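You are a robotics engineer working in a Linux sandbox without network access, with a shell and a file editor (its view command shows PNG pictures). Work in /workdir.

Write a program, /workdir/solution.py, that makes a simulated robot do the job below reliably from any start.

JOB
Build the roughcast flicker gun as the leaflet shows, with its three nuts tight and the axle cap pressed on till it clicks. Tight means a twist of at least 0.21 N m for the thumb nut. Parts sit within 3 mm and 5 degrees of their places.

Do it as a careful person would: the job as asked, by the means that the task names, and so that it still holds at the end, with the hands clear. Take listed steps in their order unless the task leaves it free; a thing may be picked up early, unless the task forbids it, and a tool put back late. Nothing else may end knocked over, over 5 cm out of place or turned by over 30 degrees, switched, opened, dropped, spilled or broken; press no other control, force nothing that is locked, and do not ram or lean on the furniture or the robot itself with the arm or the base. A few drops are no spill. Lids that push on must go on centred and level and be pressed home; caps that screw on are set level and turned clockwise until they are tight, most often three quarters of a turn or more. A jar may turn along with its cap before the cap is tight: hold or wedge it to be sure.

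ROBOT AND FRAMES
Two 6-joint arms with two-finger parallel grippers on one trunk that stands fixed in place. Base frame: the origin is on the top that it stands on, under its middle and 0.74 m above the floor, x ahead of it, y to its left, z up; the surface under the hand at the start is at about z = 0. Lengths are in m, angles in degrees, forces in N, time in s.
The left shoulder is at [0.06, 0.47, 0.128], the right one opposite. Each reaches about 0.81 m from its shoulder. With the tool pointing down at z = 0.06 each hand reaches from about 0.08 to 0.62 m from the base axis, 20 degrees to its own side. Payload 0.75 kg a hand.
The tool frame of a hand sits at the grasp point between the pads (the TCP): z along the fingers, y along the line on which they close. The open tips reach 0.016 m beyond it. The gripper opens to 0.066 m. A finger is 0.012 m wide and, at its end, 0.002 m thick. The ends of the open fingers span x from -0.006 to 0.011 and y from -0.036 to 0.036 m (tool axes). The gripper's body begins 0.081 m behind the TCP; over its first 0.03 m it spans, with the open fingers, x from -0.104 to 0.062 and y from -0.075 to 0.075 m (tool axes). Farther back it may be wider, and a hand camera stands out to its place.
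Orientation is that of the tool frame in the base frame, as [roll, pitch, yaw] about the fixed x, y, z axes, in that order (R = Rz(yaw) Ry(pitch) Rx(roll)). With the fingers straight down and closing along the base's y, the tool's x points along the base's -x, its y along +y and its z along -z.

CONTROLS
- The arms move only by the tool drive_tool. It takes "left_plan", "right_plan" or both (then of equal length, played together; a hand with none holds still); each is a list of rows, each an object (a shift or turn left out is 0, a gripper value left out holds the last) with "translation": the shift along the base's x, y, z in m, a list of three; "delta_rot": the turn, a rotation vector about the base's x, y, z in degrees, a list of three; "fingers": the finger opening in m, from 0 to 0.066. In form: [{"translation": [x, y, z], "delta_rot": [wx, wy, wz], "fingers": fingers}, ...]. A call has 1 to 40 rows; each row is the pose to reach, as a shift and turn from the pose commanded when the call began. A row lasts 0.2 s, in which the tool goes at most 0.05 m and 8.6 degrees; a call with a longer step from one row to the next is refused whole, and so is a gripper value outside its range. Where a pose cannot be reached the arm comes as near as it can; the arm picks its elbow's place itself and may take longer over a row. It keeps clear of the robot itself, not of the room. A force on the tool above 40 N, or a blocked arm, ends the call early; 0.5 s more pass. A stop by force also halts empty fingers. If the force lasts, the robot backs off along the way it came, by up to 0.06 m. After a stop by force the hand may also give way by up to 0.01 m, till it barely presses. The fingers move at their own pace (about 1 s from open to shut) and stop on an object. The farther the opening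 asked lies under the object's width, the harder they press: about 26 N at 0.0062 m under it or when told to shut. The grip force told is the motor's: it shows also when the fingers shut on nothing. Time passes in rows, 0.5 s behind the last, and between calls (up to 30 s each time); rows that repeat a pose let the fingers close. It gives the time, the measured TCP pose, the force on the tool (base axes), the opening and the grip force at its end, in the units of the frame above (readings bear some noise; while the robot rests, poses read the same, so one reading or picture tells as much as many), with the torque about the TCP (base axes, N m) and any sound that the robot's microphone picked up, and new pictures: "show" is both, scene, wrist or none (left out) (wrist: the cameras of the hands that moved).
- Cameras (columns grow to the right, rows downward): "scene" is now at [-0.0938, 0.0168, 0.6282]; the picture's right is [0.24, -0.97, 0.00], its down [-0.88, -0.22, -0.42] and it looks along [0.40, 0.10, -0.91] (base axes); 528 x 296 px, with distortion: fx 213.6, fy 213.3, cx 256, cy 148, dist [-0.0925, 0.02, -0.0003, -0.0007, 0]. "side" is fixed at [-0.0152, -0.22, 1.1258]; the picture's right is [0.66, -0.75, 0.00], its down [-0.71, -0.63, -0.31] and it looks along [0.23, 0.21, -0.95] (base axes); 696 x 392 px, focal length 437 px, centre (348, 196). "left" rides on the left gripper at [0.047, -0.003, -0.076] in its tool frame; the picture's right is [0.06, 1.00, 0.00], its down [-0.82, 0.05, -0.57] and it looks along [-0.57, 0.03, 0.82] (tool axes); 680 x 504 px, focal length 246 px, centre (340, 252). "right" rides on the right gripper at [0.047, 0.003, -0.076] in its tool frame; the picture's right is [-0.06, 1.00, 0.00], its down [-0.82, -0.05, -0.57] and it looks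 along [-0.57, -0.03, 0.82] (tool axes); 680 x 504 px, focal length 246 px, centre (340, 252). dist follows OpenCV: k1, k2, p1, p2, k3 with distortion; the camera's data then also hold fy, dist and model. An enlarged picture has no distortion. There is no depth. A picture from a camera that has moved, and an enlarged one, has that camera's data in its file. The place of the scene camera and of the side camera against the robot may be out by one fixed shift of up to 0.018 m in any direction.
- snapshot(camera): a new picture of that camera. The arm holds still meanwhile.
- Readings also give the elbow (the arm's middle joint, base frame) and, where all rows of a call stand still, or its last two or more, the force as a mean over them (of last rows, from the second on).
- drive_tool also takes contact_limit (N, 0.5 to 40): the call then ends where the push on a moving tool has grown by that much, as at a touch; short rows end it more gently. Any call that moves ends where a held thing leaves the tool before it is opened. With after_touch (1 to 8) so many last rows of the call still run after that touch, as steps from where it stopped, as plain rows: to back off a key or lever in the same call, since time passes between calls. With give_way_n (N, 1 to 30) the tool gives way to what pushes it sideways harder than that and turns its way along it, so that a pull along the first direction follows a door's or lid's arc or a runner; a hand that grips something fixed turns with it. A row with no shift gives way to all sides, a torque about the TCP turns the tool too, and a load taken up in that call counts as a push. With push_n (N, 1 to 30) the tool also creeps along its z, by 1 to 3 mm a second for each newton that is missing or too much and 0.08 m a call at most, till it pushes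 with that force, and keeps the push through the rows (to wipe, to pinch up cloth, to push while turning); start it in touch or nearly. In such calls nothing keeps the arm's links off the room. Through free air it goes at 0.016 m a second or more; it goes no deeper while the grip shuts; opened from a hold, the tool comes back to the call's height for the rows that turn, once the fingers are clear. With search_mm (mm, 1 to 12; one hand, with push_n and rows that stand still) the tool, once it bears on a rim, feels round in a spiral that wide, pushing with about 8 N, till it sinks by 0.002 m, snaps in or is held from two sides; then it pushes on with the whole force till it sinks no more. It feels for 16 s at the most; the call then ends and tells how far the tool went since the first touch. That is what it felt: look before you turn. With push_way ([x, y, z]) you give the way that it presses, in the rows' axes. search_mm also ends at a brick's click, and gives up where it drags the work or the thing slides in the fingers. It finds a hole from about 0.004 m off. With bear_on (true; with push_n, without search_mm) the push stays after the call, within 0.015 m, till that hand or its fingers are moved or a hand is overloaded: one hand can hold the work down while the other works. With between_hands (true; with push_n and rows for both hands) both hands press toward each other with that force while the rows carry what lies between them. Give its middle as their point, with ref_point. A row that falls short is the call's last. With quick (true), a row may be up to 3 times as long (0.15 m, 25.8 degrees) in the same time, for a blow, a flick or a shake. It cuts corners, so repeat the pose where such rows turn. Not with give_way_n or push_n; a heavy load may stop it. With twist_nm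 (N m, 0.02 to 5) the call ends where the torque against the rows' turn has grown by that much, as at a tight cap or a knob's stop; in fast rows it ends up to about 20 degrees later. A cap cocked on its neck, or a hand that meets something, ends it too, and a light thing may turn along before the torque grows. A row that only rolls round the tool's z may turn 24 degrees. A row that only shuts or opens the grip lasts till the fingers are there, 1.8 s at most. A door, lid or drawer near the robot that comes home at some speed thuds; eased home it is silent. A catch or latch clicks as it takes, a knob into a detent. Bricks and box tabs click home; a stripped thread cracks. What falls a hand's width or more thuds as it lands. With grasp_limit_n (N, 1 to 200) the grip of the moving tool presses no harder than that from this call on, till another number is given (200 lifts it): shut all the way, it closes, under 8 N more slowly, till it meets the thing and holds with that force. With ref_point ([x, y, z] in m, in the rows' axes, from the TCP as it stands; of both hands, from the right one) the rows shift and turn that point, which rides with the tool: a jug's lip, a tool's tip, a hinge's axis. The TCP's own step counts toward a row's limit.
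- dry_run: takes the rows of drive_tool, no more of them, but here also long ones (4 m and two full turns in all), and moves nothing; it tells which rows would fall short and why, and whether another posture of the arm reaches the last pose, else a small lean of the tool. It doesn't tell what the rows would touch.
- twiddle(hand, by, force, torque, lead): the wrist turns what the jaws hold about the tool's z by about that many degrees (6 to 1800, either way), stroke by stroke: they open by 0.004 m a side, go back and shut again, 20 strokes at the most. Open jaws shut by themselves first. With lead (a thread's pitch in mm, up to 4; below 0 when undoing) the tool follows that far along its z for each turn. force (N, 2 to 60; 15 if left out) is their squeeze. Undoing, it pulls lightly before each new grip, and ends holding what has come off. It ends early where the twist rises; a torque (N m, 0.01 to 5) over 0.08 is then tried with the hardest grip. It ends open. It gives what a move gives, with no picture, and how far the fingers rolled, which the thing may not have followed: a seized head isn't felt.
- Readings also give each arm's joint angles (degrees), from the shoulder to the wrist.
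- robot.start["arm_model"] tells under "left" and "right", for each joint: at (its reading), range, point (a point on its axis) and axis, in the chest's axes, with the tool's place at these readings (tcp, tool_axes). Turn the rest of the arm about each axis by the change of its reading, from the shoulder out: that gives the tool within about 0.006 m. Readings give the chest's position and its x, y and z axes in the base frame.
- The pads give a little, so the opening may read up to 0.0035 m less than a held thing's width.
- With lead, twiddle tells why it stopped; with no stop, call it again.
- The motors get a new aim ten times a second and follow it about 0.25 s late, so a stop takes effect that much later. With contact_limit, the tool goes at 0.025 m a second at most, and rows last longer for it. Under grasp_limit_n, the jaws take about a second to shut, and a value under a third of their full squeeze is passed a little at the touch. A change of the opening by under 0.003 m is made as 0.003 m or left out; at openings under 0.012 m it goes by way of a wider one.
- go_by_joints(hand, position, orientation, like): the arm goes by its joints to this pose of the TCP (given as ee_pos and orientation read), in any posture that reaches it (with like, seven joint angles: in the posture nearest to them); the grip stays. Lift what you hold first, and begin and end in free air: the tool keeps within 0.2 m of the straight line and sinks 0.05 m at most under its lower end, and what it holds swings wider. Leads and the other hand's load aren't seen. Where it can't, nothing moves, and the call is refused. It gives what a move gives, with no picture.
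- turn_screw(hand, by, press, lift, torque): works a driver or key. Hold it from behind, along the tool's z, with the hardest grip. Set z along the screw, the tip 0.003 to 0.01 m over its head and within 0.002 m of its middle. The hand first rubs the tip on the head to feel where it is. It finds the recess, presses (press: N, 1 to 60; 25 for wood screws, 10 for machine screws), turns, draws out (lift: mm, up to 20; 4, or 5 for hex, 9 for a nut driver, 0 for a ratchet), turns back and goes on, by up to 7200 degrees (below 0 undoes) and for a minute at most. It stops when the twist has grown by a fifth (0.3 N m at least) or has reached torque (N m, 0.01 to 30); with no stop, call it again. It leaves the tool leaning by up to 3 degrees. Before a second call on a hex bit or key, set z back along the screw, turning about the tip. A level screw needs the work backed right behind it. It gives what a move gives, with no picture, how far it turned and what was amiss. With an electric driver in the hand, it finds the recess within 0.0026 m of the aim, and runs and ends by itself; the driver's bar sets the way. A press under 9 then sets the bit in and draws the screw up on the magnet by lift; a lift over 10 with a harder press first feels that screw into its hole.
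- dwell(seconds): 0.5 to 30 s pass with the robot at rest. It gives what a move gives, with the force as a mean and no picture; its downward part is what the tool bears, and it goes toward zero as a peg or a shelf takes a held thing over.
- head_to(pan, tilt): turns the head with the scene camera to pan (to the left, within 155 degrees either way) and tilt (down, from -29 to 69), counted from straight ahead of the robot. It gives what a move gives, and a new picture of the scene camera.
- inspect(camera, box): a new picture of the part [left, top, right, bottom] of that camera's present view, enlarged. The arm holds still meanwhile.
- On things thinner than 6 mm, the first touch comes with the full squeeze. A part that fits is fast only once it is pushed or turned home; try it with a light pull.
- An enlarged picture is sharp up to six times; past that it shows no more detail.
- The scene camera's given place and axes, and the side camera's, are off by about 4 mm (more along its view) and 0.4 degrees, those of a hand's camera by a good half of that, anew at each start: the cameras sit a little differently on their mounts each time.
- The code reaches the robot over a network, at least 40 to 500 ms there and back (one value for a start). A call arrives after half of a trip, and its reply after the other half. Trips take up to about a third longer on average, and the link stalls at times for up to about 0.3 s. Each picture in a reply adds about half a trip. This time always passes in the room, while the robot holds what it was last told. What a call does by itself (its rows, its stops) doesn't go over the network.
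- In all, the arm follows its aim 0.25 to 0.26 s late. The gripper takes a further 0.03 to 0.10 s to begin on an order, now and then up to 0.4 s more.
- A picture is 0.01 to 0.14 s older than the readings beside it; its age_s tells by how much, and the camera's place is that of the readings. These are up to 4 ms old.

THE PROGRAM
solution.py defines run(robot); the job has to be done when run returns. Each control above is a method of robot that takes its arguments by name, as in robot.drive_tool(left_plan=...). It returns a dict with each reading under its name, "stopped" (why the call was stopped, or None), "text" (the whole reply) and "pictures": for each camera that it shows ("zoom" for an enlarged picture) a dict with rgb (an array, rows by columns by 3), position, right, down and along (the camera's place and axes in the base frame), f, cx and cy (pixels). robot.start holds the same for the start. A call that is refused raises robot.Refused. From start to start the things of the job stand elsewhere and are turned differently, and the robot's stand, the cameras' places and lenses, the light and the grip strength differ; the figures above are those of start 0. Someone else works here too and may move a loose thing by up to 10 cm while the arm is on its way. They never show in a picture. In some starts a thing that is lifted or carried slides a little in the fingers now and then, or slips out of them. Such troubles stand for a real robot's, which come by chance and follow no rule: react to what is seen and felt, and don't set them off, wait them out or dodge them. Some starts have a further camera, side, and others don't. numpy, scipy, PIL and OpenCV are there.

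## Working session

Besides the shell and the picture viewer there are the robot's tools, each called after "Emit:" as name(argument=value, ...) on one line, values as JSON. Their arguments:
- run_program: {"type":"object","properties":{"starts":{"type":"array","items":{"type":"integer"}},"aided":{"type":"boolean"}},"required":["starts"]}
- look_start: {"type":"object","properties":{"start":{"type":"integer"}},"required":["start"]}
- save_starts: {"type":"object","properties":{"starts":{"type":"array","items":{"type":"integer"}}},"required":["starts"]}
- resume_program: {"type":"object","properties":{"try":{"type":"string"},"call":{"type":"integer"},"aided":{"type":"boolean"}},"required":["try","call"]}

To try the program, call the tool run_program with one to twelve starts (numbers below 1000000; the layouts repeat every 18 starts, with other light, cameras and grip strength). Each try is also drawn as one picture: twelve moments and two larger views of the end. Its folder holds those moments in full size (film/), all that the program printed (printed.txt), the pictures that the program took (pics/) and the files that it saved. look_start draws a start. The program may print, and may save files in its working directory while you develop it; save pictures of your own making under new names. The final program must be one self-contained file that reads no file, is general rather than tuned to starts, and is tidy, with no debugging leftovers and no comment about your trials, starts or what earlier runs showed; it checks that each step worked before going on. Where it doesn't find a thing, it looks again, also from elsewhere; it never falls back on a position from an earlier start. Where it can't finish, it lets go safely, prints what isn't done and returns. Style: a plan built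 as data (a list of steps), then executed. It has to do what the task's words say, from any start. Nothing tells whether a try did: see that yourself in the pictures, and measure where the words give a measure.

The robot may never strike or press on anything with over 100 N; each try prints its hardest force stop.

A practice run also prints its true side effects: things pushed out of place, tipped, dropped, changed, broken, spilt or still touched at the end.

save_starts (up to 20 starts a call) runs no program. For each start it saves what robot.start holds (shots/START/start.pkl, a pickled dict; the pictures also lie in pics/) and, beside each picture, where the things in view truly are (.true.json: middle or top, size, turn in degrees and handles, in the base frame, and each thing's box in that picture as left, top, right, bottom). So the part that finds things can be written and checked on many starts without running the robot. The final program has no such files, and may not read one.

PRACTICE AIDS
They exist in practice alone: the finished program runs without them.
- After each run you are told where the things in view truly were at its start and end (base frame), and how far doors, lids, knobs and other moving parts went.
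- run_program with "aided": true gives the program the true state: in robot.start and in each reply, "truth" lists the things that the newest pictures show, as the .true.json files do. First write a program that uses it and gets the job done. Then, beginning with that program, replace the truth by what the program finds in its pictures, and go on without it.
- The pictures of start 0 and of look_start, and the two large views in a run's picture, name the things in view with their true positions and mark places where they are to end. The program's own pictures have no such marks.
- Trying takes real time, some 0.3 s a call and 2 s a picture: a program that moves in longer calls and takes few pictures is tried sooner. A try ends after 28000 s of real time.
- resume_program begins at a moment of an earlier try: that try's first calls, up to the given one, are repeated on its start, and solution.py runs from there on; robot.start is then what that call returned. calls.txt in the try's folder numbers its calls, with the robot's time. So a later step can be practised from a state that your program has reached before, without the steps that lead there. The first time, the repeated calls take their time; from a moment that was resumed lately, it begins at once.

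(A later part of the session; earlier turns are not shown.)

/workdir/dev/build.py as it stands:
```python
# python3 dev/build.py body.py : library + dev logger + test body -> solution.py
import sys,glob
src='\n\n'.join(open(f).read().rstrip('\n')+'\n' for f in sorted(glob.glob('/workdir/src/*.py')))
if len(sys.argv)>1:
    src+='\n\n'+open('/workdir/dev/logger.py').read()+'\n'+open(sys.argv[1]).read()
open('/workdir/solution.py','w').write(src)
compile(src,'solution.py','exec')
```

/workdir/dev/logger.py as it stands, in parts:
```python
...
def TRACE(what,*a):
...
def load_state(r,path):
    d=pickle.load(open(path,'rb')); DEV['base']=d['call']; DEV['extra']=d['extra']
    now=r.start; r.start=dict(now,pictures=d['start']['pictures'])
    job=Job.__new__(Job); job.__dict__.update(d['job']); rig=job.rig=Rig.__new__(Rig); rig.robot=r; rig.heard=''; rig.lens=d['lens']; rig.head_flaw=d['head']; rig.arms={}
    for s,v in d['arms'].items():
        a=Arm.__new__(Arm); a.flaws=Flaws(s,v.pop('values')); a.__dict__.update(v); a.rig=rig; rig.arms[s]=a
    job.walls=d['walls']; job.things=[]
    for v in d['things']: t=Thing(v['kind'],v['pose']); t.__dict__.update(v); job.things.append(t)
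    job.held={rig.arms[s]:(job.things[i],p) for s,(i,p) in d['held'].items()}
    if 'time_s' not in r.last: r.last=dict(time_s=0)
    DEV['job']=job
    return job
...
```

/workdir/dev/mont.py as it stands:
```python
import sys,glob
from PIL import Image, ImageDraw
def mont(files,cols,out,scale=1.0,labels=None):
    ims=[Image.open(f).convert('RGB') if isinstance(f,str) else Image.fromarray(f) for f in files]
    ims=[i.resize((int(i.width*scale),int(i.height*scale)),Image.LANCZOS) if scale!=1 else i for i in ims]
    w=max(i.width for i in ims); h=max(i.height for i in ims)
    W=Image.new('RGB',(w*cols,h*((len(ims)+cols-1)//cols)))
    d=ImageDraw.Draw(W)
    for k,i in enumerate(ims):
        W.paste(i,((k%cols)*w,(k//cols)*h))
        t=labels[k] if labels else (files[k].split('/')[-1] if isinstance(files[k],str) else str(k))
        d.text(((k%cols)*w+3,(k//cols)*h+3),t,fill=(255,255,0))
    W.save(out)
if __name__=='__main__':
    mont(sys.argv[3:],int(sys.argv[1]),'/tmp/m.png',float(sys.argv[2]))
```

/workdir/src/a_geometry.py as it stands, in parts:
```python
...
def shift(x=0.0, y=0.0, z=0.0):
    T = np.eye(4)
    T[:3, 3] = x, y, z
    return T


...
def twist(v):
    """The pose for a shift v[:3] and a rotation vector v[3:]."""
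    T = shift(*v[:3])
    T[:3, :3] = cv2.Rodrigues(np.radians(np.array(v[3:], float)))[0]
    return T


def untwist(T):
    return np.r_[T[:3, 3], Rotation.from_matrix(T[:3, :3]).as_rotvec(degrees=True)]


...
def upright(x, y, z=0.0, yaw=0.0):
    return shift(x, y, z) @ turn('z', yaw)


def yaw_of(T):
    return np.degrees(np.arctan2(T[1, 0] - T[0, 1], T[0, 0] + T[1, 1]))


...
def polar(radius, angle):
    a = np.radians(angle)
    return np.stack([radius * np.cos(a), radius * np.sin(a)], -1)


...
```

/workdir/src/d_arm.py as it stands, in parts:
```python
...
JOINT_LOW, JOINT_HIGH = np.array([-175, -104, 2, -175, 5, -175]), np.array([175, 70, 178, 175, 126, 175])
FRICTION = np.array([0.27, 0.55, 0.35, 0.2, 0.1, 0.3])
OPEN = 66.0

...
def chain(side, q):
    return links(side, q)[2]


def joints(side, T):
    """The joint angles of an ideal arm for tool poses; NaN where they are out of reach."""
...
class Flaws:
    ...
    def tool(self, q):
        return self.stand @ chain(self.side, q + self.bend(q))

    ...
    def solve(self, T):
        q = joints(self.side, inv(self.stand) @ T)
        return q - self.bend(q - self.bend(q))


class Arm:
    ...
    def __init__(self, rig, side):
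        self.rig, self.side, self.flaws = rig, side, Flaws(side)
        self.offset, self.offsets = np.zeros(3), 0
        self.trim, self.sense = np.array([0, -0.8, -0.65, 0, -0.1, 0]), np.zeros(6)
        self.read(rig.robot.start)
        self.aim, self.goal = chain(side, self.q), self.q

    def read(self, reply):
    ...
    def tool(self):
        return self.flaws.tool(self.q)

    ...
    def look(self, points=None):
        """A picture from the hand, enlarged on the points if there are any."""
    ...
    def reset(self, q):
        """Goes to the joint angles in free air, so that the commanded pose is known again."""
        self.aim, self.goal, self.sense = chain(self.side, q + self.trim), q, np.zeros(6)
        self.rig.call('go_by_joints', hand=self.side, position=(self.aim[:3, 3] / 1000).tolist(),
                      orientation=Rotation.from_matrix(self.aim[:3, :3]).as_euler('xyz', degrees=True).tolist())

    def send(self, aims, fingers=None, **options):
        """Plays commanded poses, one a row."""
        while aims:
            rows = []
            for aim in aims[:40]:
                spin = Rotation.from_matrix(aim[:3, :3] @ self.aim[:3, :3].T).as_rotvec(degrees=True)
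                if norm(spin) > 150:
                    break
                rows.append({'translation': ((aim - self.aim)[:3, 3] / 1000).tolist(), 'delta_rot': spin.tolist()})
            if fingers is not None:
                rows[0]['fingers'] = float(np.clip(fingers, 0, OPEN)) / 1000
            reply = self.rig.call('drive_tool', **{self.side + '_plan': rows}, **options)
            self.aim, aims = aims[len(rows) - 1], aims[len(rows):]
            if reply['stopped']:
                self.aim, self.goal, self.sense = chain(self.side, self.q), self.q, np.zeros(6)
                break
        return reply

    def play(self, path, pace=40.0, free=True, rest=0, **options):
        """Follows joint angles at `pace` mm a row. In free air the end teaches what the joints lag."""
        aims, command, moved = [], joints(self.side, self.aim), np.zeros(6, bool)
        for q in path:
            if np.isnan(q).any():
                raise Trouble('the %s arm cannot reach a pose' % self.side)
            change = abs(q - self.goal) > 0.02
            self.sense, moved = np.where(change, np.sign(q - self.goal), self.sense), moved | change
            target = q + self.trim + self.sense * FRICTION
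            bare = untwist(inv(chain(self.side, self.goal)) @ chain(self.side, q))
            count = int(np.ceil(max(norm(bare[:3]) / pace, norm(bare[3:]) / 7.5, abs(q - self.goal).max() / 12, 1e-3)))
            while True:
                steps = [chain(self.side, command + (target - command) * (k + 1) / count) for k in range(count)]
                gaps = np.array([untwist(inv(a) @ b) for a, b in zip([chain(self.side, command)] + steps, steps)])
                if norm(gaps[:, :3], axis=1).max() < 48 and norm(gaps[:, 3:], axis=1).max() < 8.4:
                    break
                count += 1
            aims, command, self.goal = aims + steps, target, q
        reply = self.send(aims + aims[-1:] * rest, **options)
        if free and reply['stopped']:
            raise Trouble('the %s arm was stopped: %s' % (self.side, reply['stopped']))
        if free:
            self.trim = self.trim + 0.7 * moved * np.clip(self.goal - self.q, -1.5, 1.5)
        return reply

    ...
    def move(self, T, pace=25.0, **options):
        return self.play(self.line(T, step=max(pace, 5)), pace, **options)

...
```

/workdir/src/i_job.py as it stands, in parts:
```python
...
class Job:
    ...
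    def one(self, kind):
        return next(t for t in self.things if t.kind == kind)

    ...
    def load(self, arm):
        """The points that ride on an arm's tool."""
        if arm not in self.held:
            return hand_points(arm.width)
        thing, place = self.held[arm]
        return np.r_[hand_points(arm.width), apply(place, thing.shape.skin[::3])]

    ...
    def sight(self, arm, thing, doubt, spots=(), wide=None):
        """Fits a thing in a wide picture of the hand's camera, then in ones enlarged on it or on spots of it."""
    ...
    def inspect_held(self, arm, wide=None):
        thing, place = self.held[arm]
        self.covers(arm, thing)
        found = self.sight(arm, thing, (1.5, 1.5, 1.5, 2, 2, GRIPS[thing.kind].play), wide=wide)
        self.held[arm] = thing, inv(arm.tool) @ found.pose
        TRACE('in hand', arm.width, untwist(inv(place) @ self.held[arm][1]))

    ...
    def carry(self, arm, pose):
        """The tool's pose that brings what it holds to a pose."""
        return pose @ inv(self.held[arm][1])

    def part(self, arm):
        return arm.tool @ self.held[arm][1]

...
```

```bash
cd /workdir; cat > /tmp/t7.py <<'E'
exec(open('/workdir/dev/look.py').read())
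for run in ('006','007'):
    st,log=pickle.load(open(glob.glob('/workdir/runs/%s*/log.pkl'%run)[0],'rb'))
    groups={}
    for e in log:
        n,tag,kw,r,cmd=e[:5]
        if n!='drive_tool' or not tag: continue
        T=shift(*np.array(r['left_ee_pos'])*1000); T[:3,:3]=Rotation.from_euler('xyz',r['left_orientation'],degrees=True).as_matrix()
        C=shift(*np.array(cmd['left'][0])*1000); C[:3,:3]=cmd['left'][1]
        groups.setdefault(tag,[]).append(np.r_[joints('left',T)-joints('left',C),(T-C)[:3,3],joints('left',T)])
    for k,v in groups.items():
        v=np.array(v)
        if k.startswith('tc') and run=='007':
            j={'tc0':[0],'tc1':[1,2,4],'tc2':[1,2,4]}[k]
            for i in j: print(k,i,(v[:,9+i]-v[0,9+i]).round(2))
        elif not k.startswith(('pulse','tc')): print(run,k,'mean',v.mean(0)[:6],'sd',v.std(0)[:9])
        elif k.startswith('pulse'): print(run,k,v[:,0],v[:,1],v[:,2])
E
python3 /tmp/t7.py
```

```text
006 step+ mean [0.22 0.35 0.28 0.23 0.09 0.33] sd [0.13 0.19 0.34 0.14 0.17 0.28 1.01 0.99 0.94]
006 step- mean [-0.32  1.63  1.19  0.02 -0.03 -0.39] sd [0.15 0.2  0.3  0.14 0.24 0.22 0.93 0.95 0.63]
006 ramp+ mean [0.16 0.41 0.19 0.36 0.08 0.23] sd [0.12 0.06 0.22 0.16 0.23 0.22 0.76 0.58 1.05]
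006 ramp- mean [-0.34  1.72  1.14 -0.08 -0.04 -0.37] sd [0.08 0.07 0.14 0.12 0.12 0.16 0.66 0.35 0.98]
007 dith mean [-0.01  1.07  0.64  0.15  0.06 -0.01] sd [0.09 0.11 0.12 0.1  0.15 0.14 0.77 0.43 1.11]
007 dithfast mean [-0.01  0.98  0.58  0.09  0.05 -0.01] sd [0.14 0.14 0.2  0.1  0.22 0.16 1.   0.83 1.  ]
007 dithshort mean [ 0.05  0.85  0.78  0.05 -0.01  0.05] sd [0.07 0.19 0.27 0.08 0.2  0.16 0.59 0.8  0.63]
007 pulse1.0 [-0.08 -0.04 -0.03] [1.01 0.98 0.97] [0.3  0.36 0.39]
007 pulse-1.0 [-0.05 -0.03 -0.03] [1.03 1.08 1.15] [0.29 0.34 0.19]
007 pulse1.3 [-0.03  0.07  0.04] [1.08 1.12 1.02] [0.91 0.79 0.58]
007 pulse-1.3 [0.05 0.07 0.06] [1.07 1.19 1.13] [0.42 0.3  0.41]
007 pulse1.6 [0.12 0.17 0.18] [1.13 1.1  1.08] [0.36 0.47 0.71]
007 pulse-1.6 [ 0.03  0.01 -0.04] [1.2  1.18 1.19] [0.53 0.56 0.52]
007 pulse2.0 [-0.05  0.02  0.04] [0.89 0.89 0.91] [0.87 0.82 0.67]
007 pulse-2.0 [-0.14 -0.16 -0.16] [1.31 1.39 1.47] [0.5  0.38 0.05]
tc0 0 [0.   0.07 0.13 0.14 0.15 0.19 0.21 0.27 0.27 0.41 0.42 0.45 0.46 0.46 0.55 0.68 0.69 0.69 0.7  0.74 0.78 0.79 0.8  0.84]
tc1 1 [0.   0.14 0.11 0.13 0.14 0.15 0.29 0.32 0.51 0.54 0.56 0.64 0.67 0.74 0.79 0.81 0.86 0.87 0.9  0.9  1.07 1.21 1.4  1.47]
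tc1 2 [ 0.   -0.22 -0.17 -0.19 -0.22 -0.24 -0.3  -0.36 -0.49 -0.55 -0.6  -0.78 -0.85 -0.94 -1.01 -1.06 -1.14 -1.19 -1.25 -1.2  -1.45 -1.63 -1.72 -1.98]
tc1 4 [ 0.    0.07 -0.02 -0.02 -0.01  0.    0.    0.04 -0.04 -0.    0.02  0.12  0.16  0.17  0.22  0.24  0.28  0.3   0.34  0.31  0.37  0.41  0.45  0.49]
tc2 1 [ 0.   -0.03 -0.05 -0.15 -0.15 -0.23 -0.26 -0.24 -0.3  -0.31 -0.32 -0.34 -0.35 -0.35 -0.37 -0.41 -0.43 -0.41 -0.42 -0.45 -0.49 -0.49 -0.47 -0.51]
tc2 2 [0.   0.04 0.07 0.38 0.38 0.66 0.71 0.73 0.83 0.85 1.11 1.15 1.13 1.13 1.18 1.21 1.23 1.2  1.24 1.28 1.38 1.52 1.61 1.7 ]
tc2 4 [ 0.   -0.01 -0.02 -0.25 -0.25 -0.44 -0.45 -0.47 -0.58 -0.59 -0.76 -0.77 -0.75 -0.75 -0.76 -0.83 -0.84 -0.9  -0.92 -0.94 -1.14 -1.2  -1.27 -1.43]
```

```bash
cd /workdir; cat > /tmp/body.py <<'E'
def go(r):
    job=load_state(r,'/workdir/runs/012_start5/state_crash.pkl'); arm=job.rig.arms['right']; place=job.held[arm][1]
    rng=np.random.default_rng(0)
    base=upright(356,38,185,yaw_of(job.part(arm)))
    arm.move(job.carry(arm,shift(z=10)@base),10)
    for js in ([3,4],[0,4]):
      for trial in range(8):
        pose=shift(*rng.uniform(-3,3,2))@base
        arm.move(job.carry(arm,shift(*rng.uniform(-10,10,2),16)@pose),15)
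        arm.move(job.carry(arm,pose),5)
        def miss(q): return ((arm.flaws.tool(q)@place)-pose)[:3,3]
        log=[]
        for it in range(8):
            e=miss(arm.q); log.append(e[:2].round(1).tolist())
            if norm(e[:2])<0.3: break
            J=np.array([miss(arm.q+np.eye(6)[j]*0.1)-e for j in js]).T[:2]*10
            d=-np.linalg.solve(J,e[:2]); d[abs(d)*norm(J,axis=0)<0.18]=0
            dq=np.zeros(6); dq[js]=0.8*d
            arm.play([arm.goal+dq],free=False)
        e0=miss(arm.q); q0=arm.q
        if trial%2: arm.sense[[0,2,3,4,5]]=0
        arm.play([arm.goal+(0,k*0.25,0,0,0,0) for k in (1,2,3)],free=False)
        TRACE('t',js,log,'z',e0[2],'drift',miss(arm.q)-e0,(arm.q-q0))
E
python3 dev/build.py /tmp/body.py
```

```text
(no output)
```

Emit:
resume_program(try="012_start5", call=167, aided=true)

```text
start 5: the program ran to its end; ended at 400 s after 133 calls; force stops 0; side effects: fg spacer2 is still touched; picture: runs/013_start5/film.png
truly, at the start (base frame, m): flicker gun frame middle [0.357, 0.043, 0.085], turned -85.0 degrees; square shaft middle [0.315, 0.46, 0.092], turned -90.0 degrees; spring comb wheel middle [0.226, 0.229, 0.009], turned -88.0 degrees; nylon spacer middle [0.342, -0.471, 0.006], turned -41.0 degrees; spring comb wheel middle [0.097, 0.266, 0.009], turned -1.0 degrees; nylon spacer middle [0.08, -0.261, 0.006], turned -97.0 degrees; spring comb wheel middle [0.238, -0.145, 0.009], turned -99.0 degrees; nylon spacer middle [0.424, -0.358, 0.006], turned 70.0 degrees; spring comb wheel middle [0.264, -0.286, 0.009], turned -91.0 degrees; flicker bar middle [0.38, 0.46, 0.07], turned -90.0 degrees; wooden carrying handle middle [0.301, 0.353, 0.056], turned -158.0 degrees; curved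 hood middle [0.412, -0.161, 0.056], turned -89.0 degrees; upper side plate middle [0.428, 0.277, 0.013], turned -90.0 degrees; crank middle [0.498, 0.023, 0.025], turned -88.0 degrees; thumb nut middle [0.137, 0.169, 0.007], turned -35.0 degrees; thumb nut middle [0.194, 0.05, 0.007], turned -61.0 degrees
truly, at the end (base frame, m): flicker gun frame middle [0.357, 0.043, 0.085], turned -85.0 degrees; square shaft middle [0.355, 0.037, 0.082], turned -175.0 degrees; spring comb wheel middle [0.355, 0.037, 0.016], turned -85.0 degrees; nylon spacer middle [0.342, -0.471, 0.006], turned -41.0 degrees; spring comb wheel middle [0.097, 0.266, 0.009], turned -1.0 degrees; nylon spacer middle [0.08, -0.261, 0.006], turned -97.0 degrees; spring comb wheel middle [0.238, -0.145, 0.009], turned -99.0 degrees; nylon spacer middle [0.355, 0.037, 0.187], turned -23.0 degrees; spring comb wheel middle [0.264, -0.286, 0.009], turned -91.0 degrees; flicker bar middle [0.38, 0.46, 0.07], turned -90.0 degrees; wooden carrying handle middle [0.301, 0.353, 0.056], turned -158.0 degrees; curved hood middle [0.412, -0.161, 0.056], turned -89.0 degrees; upper side plate middle [0.428, 0.277, 0.013], turned -90.0 degrees; crank middle [0.498, 0.023, 0.025], turned -88.0 degrees; thumb nut middle [0.137, 0.169, 0.007], turned -35.0 degrees; thumb nut middle [0.194, 0.05, 0.007], turned -61.0 degrees
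wall 60 cpu 1 calls 133
```

```bash
cd /workdir; cat runs/013*/trace.txt
```

```text
175 267s t [3, 4] [[0.8, -1.9], [-0.3, 1.1], [1.4, 0.3], [1.1, -0.5], [0.0, -0.1]] z -0.08 drift [ 0.19  0.82 -7.67] [-0.01  0.69  0.12  0.06 -0.17 -0.02]
186 278s t [3, 4] [[-0.1, 1.8], [0.1, -0.4], [-0.8, 0.3], [-0.8, 0.1], [1.3, -0.8], [-1.6, -0.1], [-0.0, -0.6], [0.1, -0.6]] z -0.35 drift [ 0.34 -0.04 -3.87] [-0.01  0.41 -0.09 -0.04  0.15 -0.01]
190 283s t [3, 4] [[-0.4, 0.0], [-0.3, 0.0]] z 1.38 drift [ 0.19  0.56 -8.81] [ 0.02  0.76  0.18 -0.05 -0.12 -0.  ]
197 290s t [3, 4] [[-0.6, 0.2], [0.6, -1.0], [-1.0, -0.7], [-0.7, 0.6], [0.0, -0.1]] z -3.09 drift [ 0.66  0.54 -5.28] [ 0.    0.59 -0.11 -0.12  0.03 -0.01]
208 302s t [3, 4] [[0.8, -0.1], [-0.6, -1.1], [0.7, -0.4], [0.7, 0.6], [0.2, 0.6], [-0.6, -0.2], [-0.7, -1.7], [0.7, -0.8]] z -3.86 drift [ 0.01  0.71 -4.63] [-0.02  0.45 -0.    0.14 -0.07 -0.05]
219 313s t [3, 4] [[-0.5, 0.3], [-0.5, 0.4], [-0.3, 0.2], [-0.2, 0.3], [0.6, -2.3], [-1.5, 0.1], [0.8, 0.8], [-1.2, -1.1]] z 1.73 drift [ 1.92  0.01 -6.94] [-0.04  0.81 -0.19 -0.37  0.15 -0.17]
230 324s t [3, 4] [[-0.5, 1.9], [-0.6, -1.3], [-0.8, -0.2], [-0.9, -0.2], [1.1, -0.4], [-0.6, 1.3], [-1.1, -0.0], [0.9, -0.3]] z 1.04 drift [-0.27 -0.28 -3.83] [-0.02  0.12  0.43  0.06 -0.25  0.01]
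241 336s t [3, 4] [[0.3, 0.5], [-0.4, -1.6], [-0.0, 0.3], [-0.4, -0.0], [-0.5, -0.1], [-0.7, -0.3], [-0.3, -0.2], [0.4, 0.5]] z 2.63 drift [  0.08   2.62 -11.61] [ 0.1   1.24 -0.12 -0.01 -0.22 -0.16]
252 347s t [0, 4] [[0.9, 0.0], [-0.8, -0.1], [-0.3, -0.3], [0.3, -0.2], [-1.3, -0.5], [1.3, 0.2], [-0.5, -0.4], [-0.4, 0.9]] z -4.04 drift [-0.18 -0.78 -4.4 ] [ 0.02  0.31  0.15 -0.1   0.17  0.07]
258 354s t [0, 4] [[0.5, 1.9], [-0.1, -0.8], [-0.1, -1.0], [0.3, 0.0]] z -3.02 drift [-0.46  0.46 -3.02] [ 0.03  0.18  0.21  0.05 -0.19  0.11]
269 366s t [0, 4] [[-0.3, 0.5], [1.3, -2.1], [-1.1, -0.6], [0.6, -0.5], [0.7, 1.0], [-0.4, 0.2], [-1.4, -1.8], [1.4, 0.8]] z -3.93 drift [ 0.33  0.91 -1.98] [-0.    0.1   0.24 -0.01 -0.48 -0.07]
275 372s t [0, 4] [[0.4, 0.2], [-0.3, -1.0], [-0.7, -0.4], [-0.1, -0.0]] z 1.24 drift [ 0.32  1.99 -9.48] [-0.04  1.15 -0.42  0.3   0.12 -0.25]
284 382s t [0, 4] [[-0.3, 1.0], [-0.0, -0.9], [0.0, -1.3], [-0.4, 0.2], [0.6, 0.2], [0.3, 0.2], [-0.1, -0.1]] z -3.14 drift [-0.35 -0.57 -3.88] [ 0.05  0.24  0.2  -0.12  0.08  0.02]
290 388s t [0, 4] [[2.2, -1.8], [-3.3, 2.0], [-0.4, 0.3], [-0.1, 0.1]] z 1.04 drift [ -0.53   0.42 -10.63] [-0.01  0.92  0.14  0.22  0.08 -0.03]
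295 394s t [0, 4] [[0.9, 0.3], [-1.4, -0.9], [-0.0, 0.1]] z -1.29 drift [ 1.17  0.89 -5.15] [-0.06  0.61 -0.13 -0.04 -0.11  0.08]
300 400s t [0, 4] [[-0.2, 0.9], [-1.0, -2.1], [0.0, -0.2]] z -4.08 drift [0.7  1.38 0.74] [ 0.03  0.05 -0.09 -0.15 -0.35  0.09]
```

```bash
cd /workdir; cat > /tmp/t8.py <<'E'
exec(open('/workdir/dev/look.py').read())
st,log=pickle.load(open('/workdir/runs/013_start5/log.pkl','rb'))
aim=pickle.load(open('/workdir/runs/012_start5/state_crash.pkl','rb'))['arms']['right']['aim']
prev=None
print(log[10][3]['right_joint angles'],log[10][3]['right_ee_pos'],log[10][3]['right_orientation']); print(log[10][3]['text'][:600])
for k,(n,tag,kw,r,dt) in enumerate(log[:66]):
    row=kw['right_plan'][-1]; A=twist(np.r_[0,0,0,row['delta_rot']])@aim; A[:3,3]=aim[:3,3]+np.array(row['translation'])*1000
    step=untwist(inv(aim)@A); aim=A
    T=shift(*np.array(r['right_ee_pos'])*1000); T[:3,:3]=Rotation.from_euler('xyz',r['right_orientation'],degrees=True).as_matrix()
    c=joints('right',aim); m=joints('right',T)
    if prev is not None and 8<k: print(k,len(kw['right_plan']),'dc',(c-prev[0])[:5],'dm',(m-prev[1])[:5],'lag',(m-c)[:5],'%.1fmm'%norm(step[:3]))
    prev=c,m
    if k>44: break
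E
python3 /tmp/t8.py
```

```text
[64.9, 30.4, 0.0, 55.9, -17.3, 69.2, 31.7] [0.358, 0.0361, 0.2022] [-177.1, 29.7, -143.3]
time_s: 270.4
left_ee_pos: [0.2656, 0.3745, 0.3165]
left_orientation: [178.8, 1.2, 150.6]
left_contact_force: [-0.2, 0.2, -0.5]
left_ft_torque: [0.01, -0.01, -0.01]
left_width: 0.0441
left_finger_force: 0.1
left_joint angles: [26.0, -23.3, 0.0, 96.1, -1.2, 106.0, -3.8]
left_elbow: [0.0021, 0.4981, 0.4269]
right_ee_pos: [0.358, 0.0361, 0.2022]
right_orientation: [-177.1, 29.7, -143.3]
right_contact_force: [3.8, 10.1, 2.3]
right_ft_torque: [0.08, 0.01, 0.07]
right_width: 0.0287
right_finger_force: 33.0
right_joint angles: [64.9, 30.4, 0.0, 55.9, -17.3, 69.2, 31.7]
right_elbow: [0.1459, -0.286, 0
9 4 dc [ 0.   -2.77  6.5  -0.32 -4.12] dm [ 0.08 -0.98  4.81 -0.16 -3.33] lag [-0.11  2.04  0.05  0.3   0.38] 11.1mm
10 1 dc [-0.   -0.45  0.6  -0.25  0.22] dm [-0.02 -0.35  0.52 -0.29 -0.02] lag [-0.13  2.14 -0.04  0.26  0.14] 3.1mm
11 1 dc [ 0.    0.    0.    0.45 -0.26] dm [ 0.01  0.    0.11  0.27 -0.15] lag [-0.12  2.15  0.07  0.08  0.26] 1.7mm
12 1 dc [ 0.   -0.    0.   -0.59 -0.  ] dm [-0.01 -0.04  0.04  0.01  0.  ] lag [-0.13  2.1   0.11  0.67  0.27] 1.9mm
13 1 dc [ 0.    0.    0.   -0.17 -0.06] dm [-0.02 -0.19  0.33 -0.62 -0.39] lag [-0.15  1.91  0.43  0.23 -0.06] 0.6mm
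14 1 dc [ 0.    0.    0.    0.74 -0.  ] dm [ 0.04 -0.01  0.03  0.73  0.17] lag [-0.11  1.9   0.46  0.22  0.11] 2.4mm
15 1 dc [-0.    0.    0.   -0.75 -0.18] dm [-0.01 -0.04  0.09 -0.45 -0.15] lag [-0.12  1.85  0.55  0.52  0.14] 2.5mm
16 1 dc [ 0.   -0.   -0.   -0.   -0.13] dm [-0.01  0.02 -0.08  0.01  0.06] lag [-0.14  1.87  0.46  0.53  0.33] 0.5mm
17 1 dc [ 0.    0.    0.    0.46 -0.12] dm [ 0.02 -0.05  0.08 -0.06 -0.46] lag [-0.11  1.82  0.54  0.01 -0.01] 1.5mm
18 3 dc [-0.27  1.85 -0.35 -0.2   0.1 ] dm [-0.01  0.41 -0.09 -0.04  0.16] lag [0.14 0.38 0.8  0.18 0.05] 17.1mm
19 2 dc [-1.25 -3.29 -1.03  1.31  2.09] dm [-1.13 -1.61 -0.91  1.06  2.16] lag [ 0.27  2.06  0.92 -0.07  0.12] 38.7mm
20 4 dc [ 1.76  2.24  1.7  -1.22 -2.12] dm [ 1.25  0.65  0.85 -0.72 -1.87] lag [-0.24  0.47  0.08  0.42  0.36] 34.3mm
21 1 dc [-0.    0.3   0.12 -0.18 -0.05] dm [-0.01  0.16  0.43 -0.04 -0.36] lag [-0.25  0.33  0.39  0.56  0.06] 3.7mm
22 3 dc [ 0.    0.75  0.   -0.   -0.  ] dm [ 0.02  0.76  0.18 -0.04 -0.12] lag [-0.24  0.33  0.57  0.52 -0.06] 7.7mm
23 2 dc [-1.81 -3.58 -0.91  1.3   1.75] dm [-1.33 -1.74 -0.7   0.68  2.07] lag [ 0.24  2.17  0.77 -0.11  0.26] 42.8mm
24 4 dc [ 1.39  1.45  2.68 -0.99 -2.62] dm [ 0.88 -0.15  1.79 -0.42 -2.34] lag [-0.26  0.57 -0.12  0.46  0.54] 30.8mm
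25 1 dc [-0.01  0.25  0.15 -0.25 -0.08] dm [ 0.03 -0.02  0.78 -0.63 -0.55] lag [-0.22  0.3   0.52  0.08  0.07] 3.3mm
26 1 dc [ 0.    0.    0.    0.61 -0.14] dm [ 0.02  0.43 -0.12  0.46  0.36] lag [-0.2   0.73  0.4  -0.07  0.57] 2.0mm
27 1 dc [ 0.    0.    0.   -0.57 -0.25] dm [-0.01 -0.01  0.05  0.05 -0.43] lag [-0.21  0.72  0.45  0.56  0.38] 2.0mm
28 1 dc [ 0.    0.    0.   -0.2   0.26] dm [ 0.01 -0.06  0.12 -0.3  -0.01] lag [-0.2   0.66  0.57  0.46  0.11] 1.1mm
29 3 dc [-0.27  0.75 -0.35  0.2  -0.1 ] dm [ 0.    0.59 -0.11 -0.11  0.03] lag [0.07 0.5  0.81 0.15 0.25] 6.1mm
30 2 dc [ 0.76 -1.64 -3.77  0.62  3.65] dm [ 0.55 -0.15 -3.45  0.51  3.53] lag [-0.15  1.99  1.13  0.04  0.13] 37.1mm
31 4 dc [-0.97  1.45  2.6  -0.54 -2.81] dm [-0.47 -0.05  1.81 -0.37 -2.77] lag [0.35 0.49 0.34 0.21 0.17] 29.7mm
32 1 dc [ 0.    0.23 -0.03  0.74  0.41] dm [-0.12  0.23  0.06  0.64  0.43] lag [0.23 0.49 0.43 0.11 0.19] 4.1mm
33 1 dc [ 0.    0.    0.   -0.46 -0.49] dm [-0.05  0.25  0.07 -0.17 -0.35] lag [0.18 0.73 0.5  0.4  0.33] 2.2mm
34 1 dc [0.   0.   0.   0.59 0.  ] dm [ 0.01  0.08 -0.15  0.09 -0.09] lag [ 0.19  0.81  0.35 -0.1   0.23] 1.9mm
35 1 dc [0.   0.   0.   0.11 0.39] dm [ 0.02 -0.01  0.06  0.09  0.02] lag [ 0.21  0.8   0.41 -0.12 -0.14] 1.4mm
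36 1 dc [0.   0.   0.   0.   0.14] dm [ 0.02 -0.1   0.51  0.01 -0.19] lag [ 0.23  0.7   0.92 -0.11 -0.47] 0.5mm
37 1 dc [ 0.    0.    0.   -0.51 -0.3 ] dm [-0.07  0.05 -0.22  0.1   0.59] lag [0.16 0.75 0.7  0.5  0.42] 2.0mm
38 1 dc [ 0.    0.    0.    0.   -0.41] dm [ 0.02 -0.01  0.04 -0.35 -0.43] lag [0.18 0.74 0.74 0.15 0.41] 1.4mm
39 1 dc [ 0.    0.    0.    0.62 -0.1 ] dm [ 0.02  0.   -0.03  0.54 -0.4 ] lag [0.2  0.74 0.71 0.07 0.11] 2.0mm
40 3 dc [-0.    0.75  0.    0.   -0.  ] dm [-0.02  0.45 -0.    0.14 -0.07] lag [0.18 0.44 0.71 0.21 0.04] 7.7mm
41 2 dc [ 0.73 -1.58 -4.22 -0.69  3.9 ] dm [ 0.16  0.06 -3.94 -0.51  4.01] lag [-0.39  2.08  0.99  0.39  0.15] 39.8mm
42 4 dc [ 0.35 -1.66  6.09 -0.6  -4.07] dm [ 0.46 -1.9   5.5  -0.63 -4.01] lag [-0.27  1.85  0.39  0.36  0.21] 18.4mm
43 1 dc [-0.04  0.07 -0.05 -0.14  0.07] dm [ 0.    0.03 -0.08  0.    0.05] lag [-0.23  1.8   0.36  0.51  0.19] 0.9mm
44 1 dc [ 0.    0.    0.   -0.15  0.  ] dm [ 0.   -0.07  0.12 -0.11 -0.1 ] lag [-0.23  1.73  0.48  0.54  0.09] 0.5mm
45 1 dc [ 0.    0.    0.   -0.08  0.  ] dm [-0.01  0.04 -0.1   0.01  0.06] lag [-0.23  1.77  0.38  0.63  0.15] 0.2mm
```

```bash
cd /workdir; python3 - <<'E'
s=open('/tmp/t8.py').read()
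s=s.replace("m=joints('right',T)","m=np.delete(r['right_joint angles'],2); e=(T-chain('right',m))[:3,3]; o=untwist(inv(chain('right',m))@T)[3:]")
s=s.replace("8<k","32<k").replace("k>44","k>62").replace("'%.1fmm'%norm(step[:3]))","'%.1fmm'%norm(step[:3]),'cart',(T-aim)[:3,3].round(1),r['time_s'])").replace("print(log[10]","#")
exec(s)
E
```

```text
33 1 dc [ 0.    0.    0.   -0.46 -0.49] dm [-0.1  0.2  0.  -0.2 -0.3] lag [0.2  0.72 0.36 0.41 0.44] 2.2mm cart [ -3.2   0.2 -11.7] 295.0
34 1 dc [0.   0.   0.   0.59 0.  ] dm [ 0.   0.   0.1  0.1 -0.2] lag [ 0.2   0.72  0.46 -0.09  0.24] 1.9mm cart [ -1.6   0.3 -10.9] 295.9
35 1 dc [0.   0.   0.   0.11 0.39] dm [0.  0.1 0.  0.1 0. ] lag [ 0.2   0.82  0.46 -0.1  -0.16] 1.4mm cart [ -1.3   1.3 -10.6] 296.8
36 1 dc [0.   0.   0.   0.   0.14] dm [0.  0.  0.3 0.  0. ] lag [ 0.2   0.82  0.76 -0.1  -0.3 ] 0.5mm cart [ -1.9   1.  -12.5] 297.7
37 1 dc [ 0.    0.    0.   -0.51 -0.3 ] dm [ 0.   0.  -0.1  0.   0.5] lag [0.2  0.82 0.66 0.42 0.5 ] 2.0mm cart [ -3.6  -0.5 -13.3] 298.6
38 1 dc [ 0.    0.    0.    0.   -0.41] dm [ 0.   0.   0.  -0.3 -0.4] lag [0.2  0.82 0.66 0.12 0.52] 1.4mm cart [ -2.8  -1.  -13.2] 299.5
39 1 dc [ 0.    0.    0.    0.62 -0.1 ] dm [ 0.   0.   0.   0.6 -0.5] lag [0.2  0.82 0.66 0.1  0.11] 2.0mm cart [ -2.4  -0.  -12.6] 300.4
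40 3 dc [-0.    0.75  0.    0.   -0.  ] dm [0.  0.4 0.  0.1 0.1] lag [0.2  0.47 0.66 0.2  0.21] 7.7mm cart [-2.8 -0.2 -9.5] 301.8
41 2 dc [ 0.73 -1.58 -4.22 -0.69  3.9 ] dm [ 0.2  0.  -3.8 -0.5  3.8] lag [-0.33  2.05  1.08  0.39  0.12] 39.8mm cart [  2.8  -0.6 -28.4] 302.9
42 4 dc [ 0.35 -1.66  6.09 -0.6  -4.07] dm [ 0.4 -1.9  5.4 -0.6 -3.9] lag [-0.28  1.81  0.39  0.39  0.29] 18.4mm cart [  1.9   0.1 -22. ] 304.3
43 1 dc [-0.04  0.07 -0.05 -0.14  0.07] dm [0. 0. 0. 0. 0.] lag [-0.24  1.74  0.44  0.53  0.22] 0.9mm cart [  1.2   0.5 -21.4] 305.3
44 1 dc [ 0.    0.    0.   -0.15  0.  ] dm [ 0.   0.   0.  -0.1 -0.1] lag [-0.24  1.74  0.44  0.57  0.12] 0.5mm cart [  1.    0.5 -21.4] 306.2
45 1 dc [ 0.    0.    0.   -0.08  0.  ] dm [0. 0. 0. 0. 0.] lag [-0.24  1.74  0.44  0.65  0.12] 0.2mm cart [  0.9   0.7 -21.2] 307.1
46 1 dc [ 0.    0.    0.   -0.06  0.24] dm [ 0.1  0.   0.2 -0.6  0.4] lag [-0.14  1.74  0.64  0.11  0.28] 0.9mm cart [  1.6  -0.8 -22.2] 308.0
47 1 dc [ 0.    0.    0.    0.7  -0.62] dm [ 0.   0.   0.   0.6 -0.4] lag [-0.14  1.74  0.64  0.01  0.5 ] 3.1mm cart [  1.1  -1.5 -22.1] 308.9
48 1 dc [ 0.    0.    0.   -0.73 -0.12] dm [ 0.  -0.1  0.  -0.6 -0.4] lag [-0.14  1.64  0.64  0.14  0.22] 2.4mm cart [  1.   -0.1 -21.6] 309.8
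49 1 dc [-0.    0.    0.    0.52  0.46] dm [0.  0.  0.  0.5 0.8] lag [-0.14  1.64  0.64  0.12  0.56] 2.3mm cart [  1.   -1.3 -21.7] 310.7
50 1 dc [ 0.    0.   -0.   -0.59 -0.55] dm [ 0.   0.  -0.1 -0.1 -0.7] lag [-0.14  1.64  0.54  0.62  0.41] 2.7mm cart [ -0.5  -0.1 -21.9] 311.6
51 3 dc [-0.27  1.85 -0.35  0.2   0.1 ] dm [ 0.   0.8  0.  -0.5  0.1] lag [ 0.13  0.59  0.89 -0.08  0.41] 17.2mm cart [ -2.   -1.9 -12. ] 312.9
52 2 dc [ -1.1    4.04 -11.49   1.74   6.61] dm [ -1.    3.9 -11.    1.7   6.1] lag [ 0.23  0.45  1.38 -0.13 -0.1 ] 28.2mm cart [ -2.6  -0.5 -13.3] 314.0
53 5 dc [ 1.08 -4.85 10.3  -1.15 -5.54] dm [ 0.7 -3.2  8.9 -0.7 -5. ] lag [-0.15  2.1  -0.03  0.32  0.44] 19.3mm cart [  1.6   1.2 -22.6] 315.7
54 1 dc [-0.11 -0.41  0.51 -0.19  0.25] dm [ 0.  -0.4  0.7 -0.3  0.1] lag [-0.04  2.11  0.16  0.21  0.29] 3.4mm cart [  0.9   1.5 -22.5] 316.6
55 1 dc [ 0.    0.    0.   -0.   -0.54] dm [ 0.   0.   0.   0.1 -0.3] lag [-0.04  2.11  0.16  0.31  0.53] 1.9mm cart [  0.2   0.9 -22.9] 317.5
56 1 dc [ 0.    0.    0.   -0.16 -0.13] dm [ 0.  -0.1  0.   0.   0. ] lag [-0.04  2.01  0.16  0.47  0.66] 0.7mm cart [ -0.4   0.7 -23. ] 318.4
57 1 dc [ 0.    0.    0.   -0.18 -0.14] dm [ 0.   0.   0.  -0.6 -0.1] lag [-0.04  2.01  0.16  0.06  0.7 ] 0.8mm cart [  0.7   0.4 -22.5] 319.4
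58 1 dc [0.   0.   0.   0.67 0.  ] dm [ 0.   0.   0.   0.7 -0.2] lag [-0.04  2.01  0.16  0.08  0.5 ] 2.2mm cart [  1.1   1.  -22. ] 320.3
59 1 dc [ 0.    0.    0.   -0.63  0.41] dm [ 0.  -0.1  0.  -0.1  0.4] lag [-0.04  1.91  0.16  0.61  0.49] 2.5mm cart [ -0.8   1.9 -22. ] 321.2
60 1 dc [ 0.    0.    0.   -0.25 -0.32] dm [ 0.   0.   0.  -0.6 -0.3] lag [-0.04  1.91  0.16  0.25  0.51] 1.4mm cart [  0.1   1.  -22.1] 322.1
61 1 dc [0.   0.   0.   0.63 0.  ] dm [ 0.  -0.1  0.2  0.3 -0.3] lag [-0.04  1.81  0.36 -0.08  0.21] 2.0mm cart [  1.1   0.8 -21.5] 323.0
62 3 dc [ 0.    1.85 -0.    0.    0.  ] dm [ 0.   0.1  0.5  0.1 -0.3] lag [-0.04  0.06  0.86  0.02 -0.09] 19.0mm cart [-0.3 -2.  -6.5] 324.3
63 2 dc [-1.   -1.17 -4.89  1.14  3.65] dm [-0.7  0.1 -4.2  0.9  3.6] lag [ 0.26  1.34  1.55 -0.22 -0.15] 39.3mm cart [ -1.9   0.9 -24. ] 325.4
```

```bash
cd /workdir; cat > /tmp/body.py <<'E'
def go(r):
    job=load_state(r,'/workdir/runs/012_start5/state_crash.pkl'); arm=job.rig.arms['right']; place=job.held[arm][1]
    rng=np.random.default_rng(0)
    base=upright(355.7,38,159.7,yaw_of(job.part(arm)))
    arm.move(job.carry(arm,shift(z=25)@base),10)
    for k,(off,push) in enumerate([(0,8),(1.5,8),(2.5,8),(2.5,4),(3.5,8),(2,4),(2,2),(3,2)]):
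        pose=shift(*polar(off,k*100))@base
        arm.move(job.carry(arm,shift(z=14)@pose),15)
        arm.move(job.carry(arm,shift(z=4)@pose),5)
        a=untwist(inv(base)@job.part(arm)); t=r.last['time_s']
        rep=arm.send([arm.aim]*3,push_n=push,search_mm=4,push_way=[0,0,-1])
        TRACE('s',off,push,a[:3],untwist(inv(base)@job.part(arm)),rep['time_s']-t,rep['stopped'],[l for l in rep['text'].split('\n') if not l.startswith(('left_','right_','chest','time_s','head','truth'))][:3],arm.force)
        arm.aim=chain('right',arm.q+arm.trim); arm.goal=arm.q
        arm.move(job.carry(arm,shift(z=30)@base),10,free=False)
        TRACE('  up',untwist(inv(base)@job.part(arm)))
        arm.reset(arm.flaws.solve(job.carry(arm,shift(z=32)@base)))
    job.inspect_held(arm); job.sight(arm,job.frame,(2,2,1,0.3,0.3,1))
E
python3 dev/build.py /tmp/body.py
```

```text
(no output)
```

Emit:
resume_program(try="012_start5", call=167, aided=true)

```text
start 5: the program ran to its end; ended at 405 s after 45 calls; force stops 0; side effects: fg spacer2 is still touched; picture: runs/014_start5/film.png
truly, at the start (base frame, m): flicker gun frame middle [0.357, 0.043, 0.085], turned -85.0 degrees; square shaft middle [0.315, 0.46, 0.092], turned -90.0 degrees; spring comb wheel middle [0.226, 0.229, 0.009], turned -88.0 degrees; nylon spacer middle [0.342, -0.471, 0.006], turned -41.0 degrees; spring comb wheel middle [0.097, 0.266, 0.009], turned -1.0 degrees; nylon spacer middle [0.08, -0.261, 0.006], turned -97.0 degrees; spring comb wheel middle [0.238, -0.145, 0.009], turned -99.0 degrees; nylon spacer middle [0.424, -0.358, 0.006], turned 70.0 degrees; spring comb wheel middle [0.264, -0.286, 0.009], turned -91.0 degrees; flicker bar middle [0.38, 0.46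, 0.07], turned -90.0 degrees; wooden carrying handle middle [0.301, 0.353, 0.056], turned -158.0 degrees; curved hood middle [0.412, -0.161, 0.056], turned -89.0 degrees; upper side plate middle [0.428, 0.277, 0.013], turned -90.0 degrees; crank middle [0.498, 0.023, 0.025], turned -88.0 degrees; thumb nut middle [0.137, 0.169, 0.007], turned -35.0 degrees; thumb nut middle [0.194, 0.05, 0.007], turned -61.0 degrees
truly, at the end (base frame, m): flicker gun frame middle [0.334, 0.028, 0.085], turned -81.0 degrees; square shaft middle [0.331, 0.022, 0.082], turned -162.0 degrees; spring comb wheel middle [0.331, 0.021, 0.016], turned -72.0 degrees; nylon spacer middle [0.342, -0.471, 0.006], turned -41.0 degrees; spring comb wheel middle [0.097, 0.266, 0.009], turned -1.0 degrees; nylon spacer middle [0.08, -0.261, 0.006], turned -97.0 degrees; spring comb wheel middle [0.238, -0.145, 0.009], turned -99.0 degrees; nylon spacer middle [0.351, 0.034, 0.197], turned -16.0 degrees; spring comb wheel middle [0.264, -0.286, 0.009], turned -91.0 degrees; flicker bar middle [0.38, 0.46, 0.07], turned -90.0 degrees; wooden carrying handle middle [0.301, 0.353, 0.056], turned -158.0 degrees; curved hood middle [0.412, -0.161, 0.056], turned -89.0 degrees; upper side plate middle [0.428, 0.277, 0.013], turned -90.0 degrees; crank middle [0.498, 0.023, 0.025], turned -88.0 degrees; thumb nut middle [0.137, 0.169, 0.007], turned -35.0 degrees; thumb nut middle [0.194, 0.05, 0.007], turned -61.0 degrees
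wall 83 cpu 1 calls 45
```

```bash
cd /workdir; cat runs/014*/trace.txt | cut -c1-420
```

```text
171 274s s 0 8 [ 3.58 -0.21  8.4 ] [ 1.72  4.06 -7.48  2.24 -0.03 -0.64] 12.90 stopped in row 3 (right hand): it sank and bears again, or is held from two sides; the commanded pose is now the measured one ["right joints allow a turn about the tool's z of: [140.0, -210.0]", 'the right tool went since the first touch: [-0.0001, 0.0031, -0.0075]', 'stopped in row 3 (right hand): it sank and bears again, or is held from 
172 276s   up [-0.69 -0.04 28.34 -0.09 -0.02  0.33]
176 297s s 1.50 8 [-0.87  2.59  1.51] [ -0.66  -2.8  -10.5    2.35  -0.88  -1.2 ] 18.10 None ["right joints allow a turn about the tool's z of: [130.0, -210.0]", 'the right tool went since the first touch: [-0.0048, -0.0057, -0.0031]'] [ 7.4  6.7 11. ]
177 298s   up [-12.84  -8.52   3.21  -3.52   0.93   0.28]
181 311s s 2.50 8 [-1.71 -1.47  2.36] [ -0.02   7.06 -11.15   2.    -0.66  -0.06] 9.70 stopped in row 3 (right hand): it sank and bears again, or is held from two sides; the commanded pose is now the measured one ["right joints allow a turn about the tool's z of: [140.0, -210.0]", 'the right tool went since the first touch: [0.0044, 0.0061, -0.0119]', 'stopped in row 3 (right hand): it sank and bears again, or is hel
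182 313s   up [ 1.14 -1.21 24.09 -0.6  -0.23 -0.41]
186 323s s 2.50 4 [ 3.23 -1.26  2.53] [ 10.22   0.67 -26.01   1.97  -0.16  -0.81] 6.50 stopped in row 3 (right hand): it sank and bears again, or is held from two sides; the commanded pose is now the measured one ["right joints allow a turn about the tool's z of: [140.0, -210.0]", 'the right tool went since the first touch: [0.0054, -0.0022, -0.0232]', 'stopped in row 3 (right hand): it sank and bears again, or is he
187 324s   up [-0.21 -1.28 28.45  0.07  0.29 -0.18]
191 338s s 3.50 8 [2.91 2.67 5.12] [  9.55   1.34 -73.52   0.34  -0.3   -0.83] 9.90 None ["right joints allow a turn about the tool's z of: [130.0, -210.0]", 'the right tool went since the first touch: [0.0027, -0.0051, -0.0609]'] [2.9 1.1 3.1]
192 340s   up [-6.15 -3.56 14.08 -1.65  0.39 -0.21]
196 362s s 2 4 [-2.9   0.88  0.97] [  0.42   4.87 -58.92   2.34  -0.55  -0.49] 18.70 None ["right joints allow a turn about the tool's z of: [130.0, -210.0]", 'the right tool went since the first touch: [0.0026, 0.0022, -0.0478]'] [3.1 1.9 3.3]
197 365s   up [-4.28 -5.15 11.26 -2.37  0.9  -0.24]
201 381s s 2 2 [-2.3  -1.39  2.52] [  1.43  -3.63 -72.59   0.75   0.07  -0.66] 12.70 None ["right joints allow a turn about the tool's z of: [130.0, -210.0]"] [1.6 0.9 2. ]
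202 384s   up [ 1.91 -3.43 17.22 -1.21  0.13 -0.63]
206 399s s 3 2 [3.46 0.3  6.  ] [  4.33  -3.29 -62.     1.08  -0.02  -0.48] 12.70 None ["right joints allow a turn about the tool's z of: [130.0, -210.0]"] [-0.8  0.4  1.6]
207 402s   up [ 0.45 -2.6  21.85 -0.55  0.46 -0.49]
210 403s sight#1 spacer <350.1 40.2 186.0 y-24.0 t3.2> d [-5.5  1.4 -1.3 -2.6 -0.8 -0. ] sc 0.20 seen 0.88 sp [0.13 0.34 0.26]
210 403s in hand 28.10 [-5.52  1.42 -1.44 -2.57 -0.76 -0.04]
212 403s sight#2 frame <353.6 33.2 -0.1 y-86.1 t0.1> d [ 4.6 -2.5 -0.1 -0.1  0.  -0.9] sc 0.24 seen 0.48 sp [0.43 0.79 0.86]
```

```bash
cd /workdir; python3 - <<'E'
s=open('src/d_arm.py').read()
s=s.replace("FRICTION = np.array([0.27, 0.55, 0.35, 0.2, 0.1, 0.3])\n","USUAL_LAG = np.array([(0.25, 1.5, 1.0, 0.15, 0.2, 0.3), (-0.25, 0.4, 0.2, -0.15, 0.0, -0.3)])\n")
s=s.replace("self.trim, self.sense = np.array([0, -0.8, -0.65, 0, -0.1, 0]), np.zeros(6)","self.lag, self.rising = USUAL_LAG.copy(), np.zeros(6, int)")
s=s.replace("self.aim, self.goal, self.sense = chain(self.side, q + self.trim), q, np.zeros(6)","self.aim, self.goal = chain(self.side, q - self.lag.mean(0)), q")
s=s.replace("self.aim, self.goal, self.sense = chain(self.side, self.q), self.q, np.zeros(6)","self.aim, self.goal = chain(self.side, self.q), self.q")
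s=s.replace('''np.zeros(6, bool)
''','''np.zeros(6)
''').replace('''            change = abs(q - self.goal) > 0.02
            self.sense, moved = np.where(change, np.sign(q - self.goal), self.sense), moved | change
            target = q + self.trim + self.sense * FRICTION
''','''            rising = np.where(abs(q - self.goal) > 0.04, q > self.goal, self.rising)
            self.rising, moved = rising, moved * (rising == self.rising) + abs(q - self.goal)
            target = q - self.lag[rising, range(6)]
''').replace('''            self.trim = self.trim + 0.7 * moved * np.clip(self.goal - self.q, -1.5, 1.5)
''','''            self.lag[self.rising, range(6)] += 0.5 * (moved > 0.6) * np.clip(self.q - self.goal, -1.5, 1.5)
''')
open('src/d_arm.py','w').write(s)
s=open('dev/logger.py').read()
s=s.replace("a.rig=rig; rig.arms[s]=a","a.rig=rig; rig.arms[s]=a\n        if not hasattr(a,'lag'): a.lag,a.rising=USUAL_LAG.copy(),np.zeros(6,int)")
open('dev/logger.py','w').write(s)
E
cat > /tmp/body.py <<'E'
GATE=np.array([0.9,1.0,0.8,0.9,-0.9,1.2])
def go(r):
    job=load_state(r,'/workdir/runs/012_start5/state_crash.pkl'); arm=job.rig.arms['right']; place=job.held[arm][1]
    base=upright(355.7,38,159.7,yaw_of(job.part(arm)))
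    arm.move(job.carry(arm,shift(z=25)@base),10)
    def q(z,off): return arm.flaws.solve(job.carry(arm,shift(*off,z)@base))
    def err(): return untwist(inv(base)@job.part(arm))[:3].round(1)
    for k in range(24):
        off=(0,0) if k<16 else polar(1.2,k*90)
        if k%2: arm.play([q(13,off)-GATE,q(13,off),q(9,off),q(5,off)],40); 
        else: arm.play([q(13,off)-GATE,q(13,off)-GATE*0.6,q(13,off)-GATE*0.3]+[q(z,off) for z in (13,11,9,7,5)],40)
        a=err()
        arm.play([q(z,off) for z in (1,-3,-6)],free=False); b=err(); c=None
        if b[2]>-4:
            arm.play([q(-7,off)+(0,0,0,0,0,w) for w in (4,-4,4,-4,0)],free=False); c=err()
        TRACE('p',k,a,b,c,arm.force)
        arm.play([q(z,off) for z in (4,14)],free=False)
    TRACE('lag',arm.lag)
    arm.move(job.carry(arm,shift(z=30)@base),10)
    job.inspect_held(arm); job.sight(arm,job.one('shaft'),(2,2,1,0.3,0.3,5))
E
python3 dev/build.py /tmp/body.py
```

```text
(no output)
```

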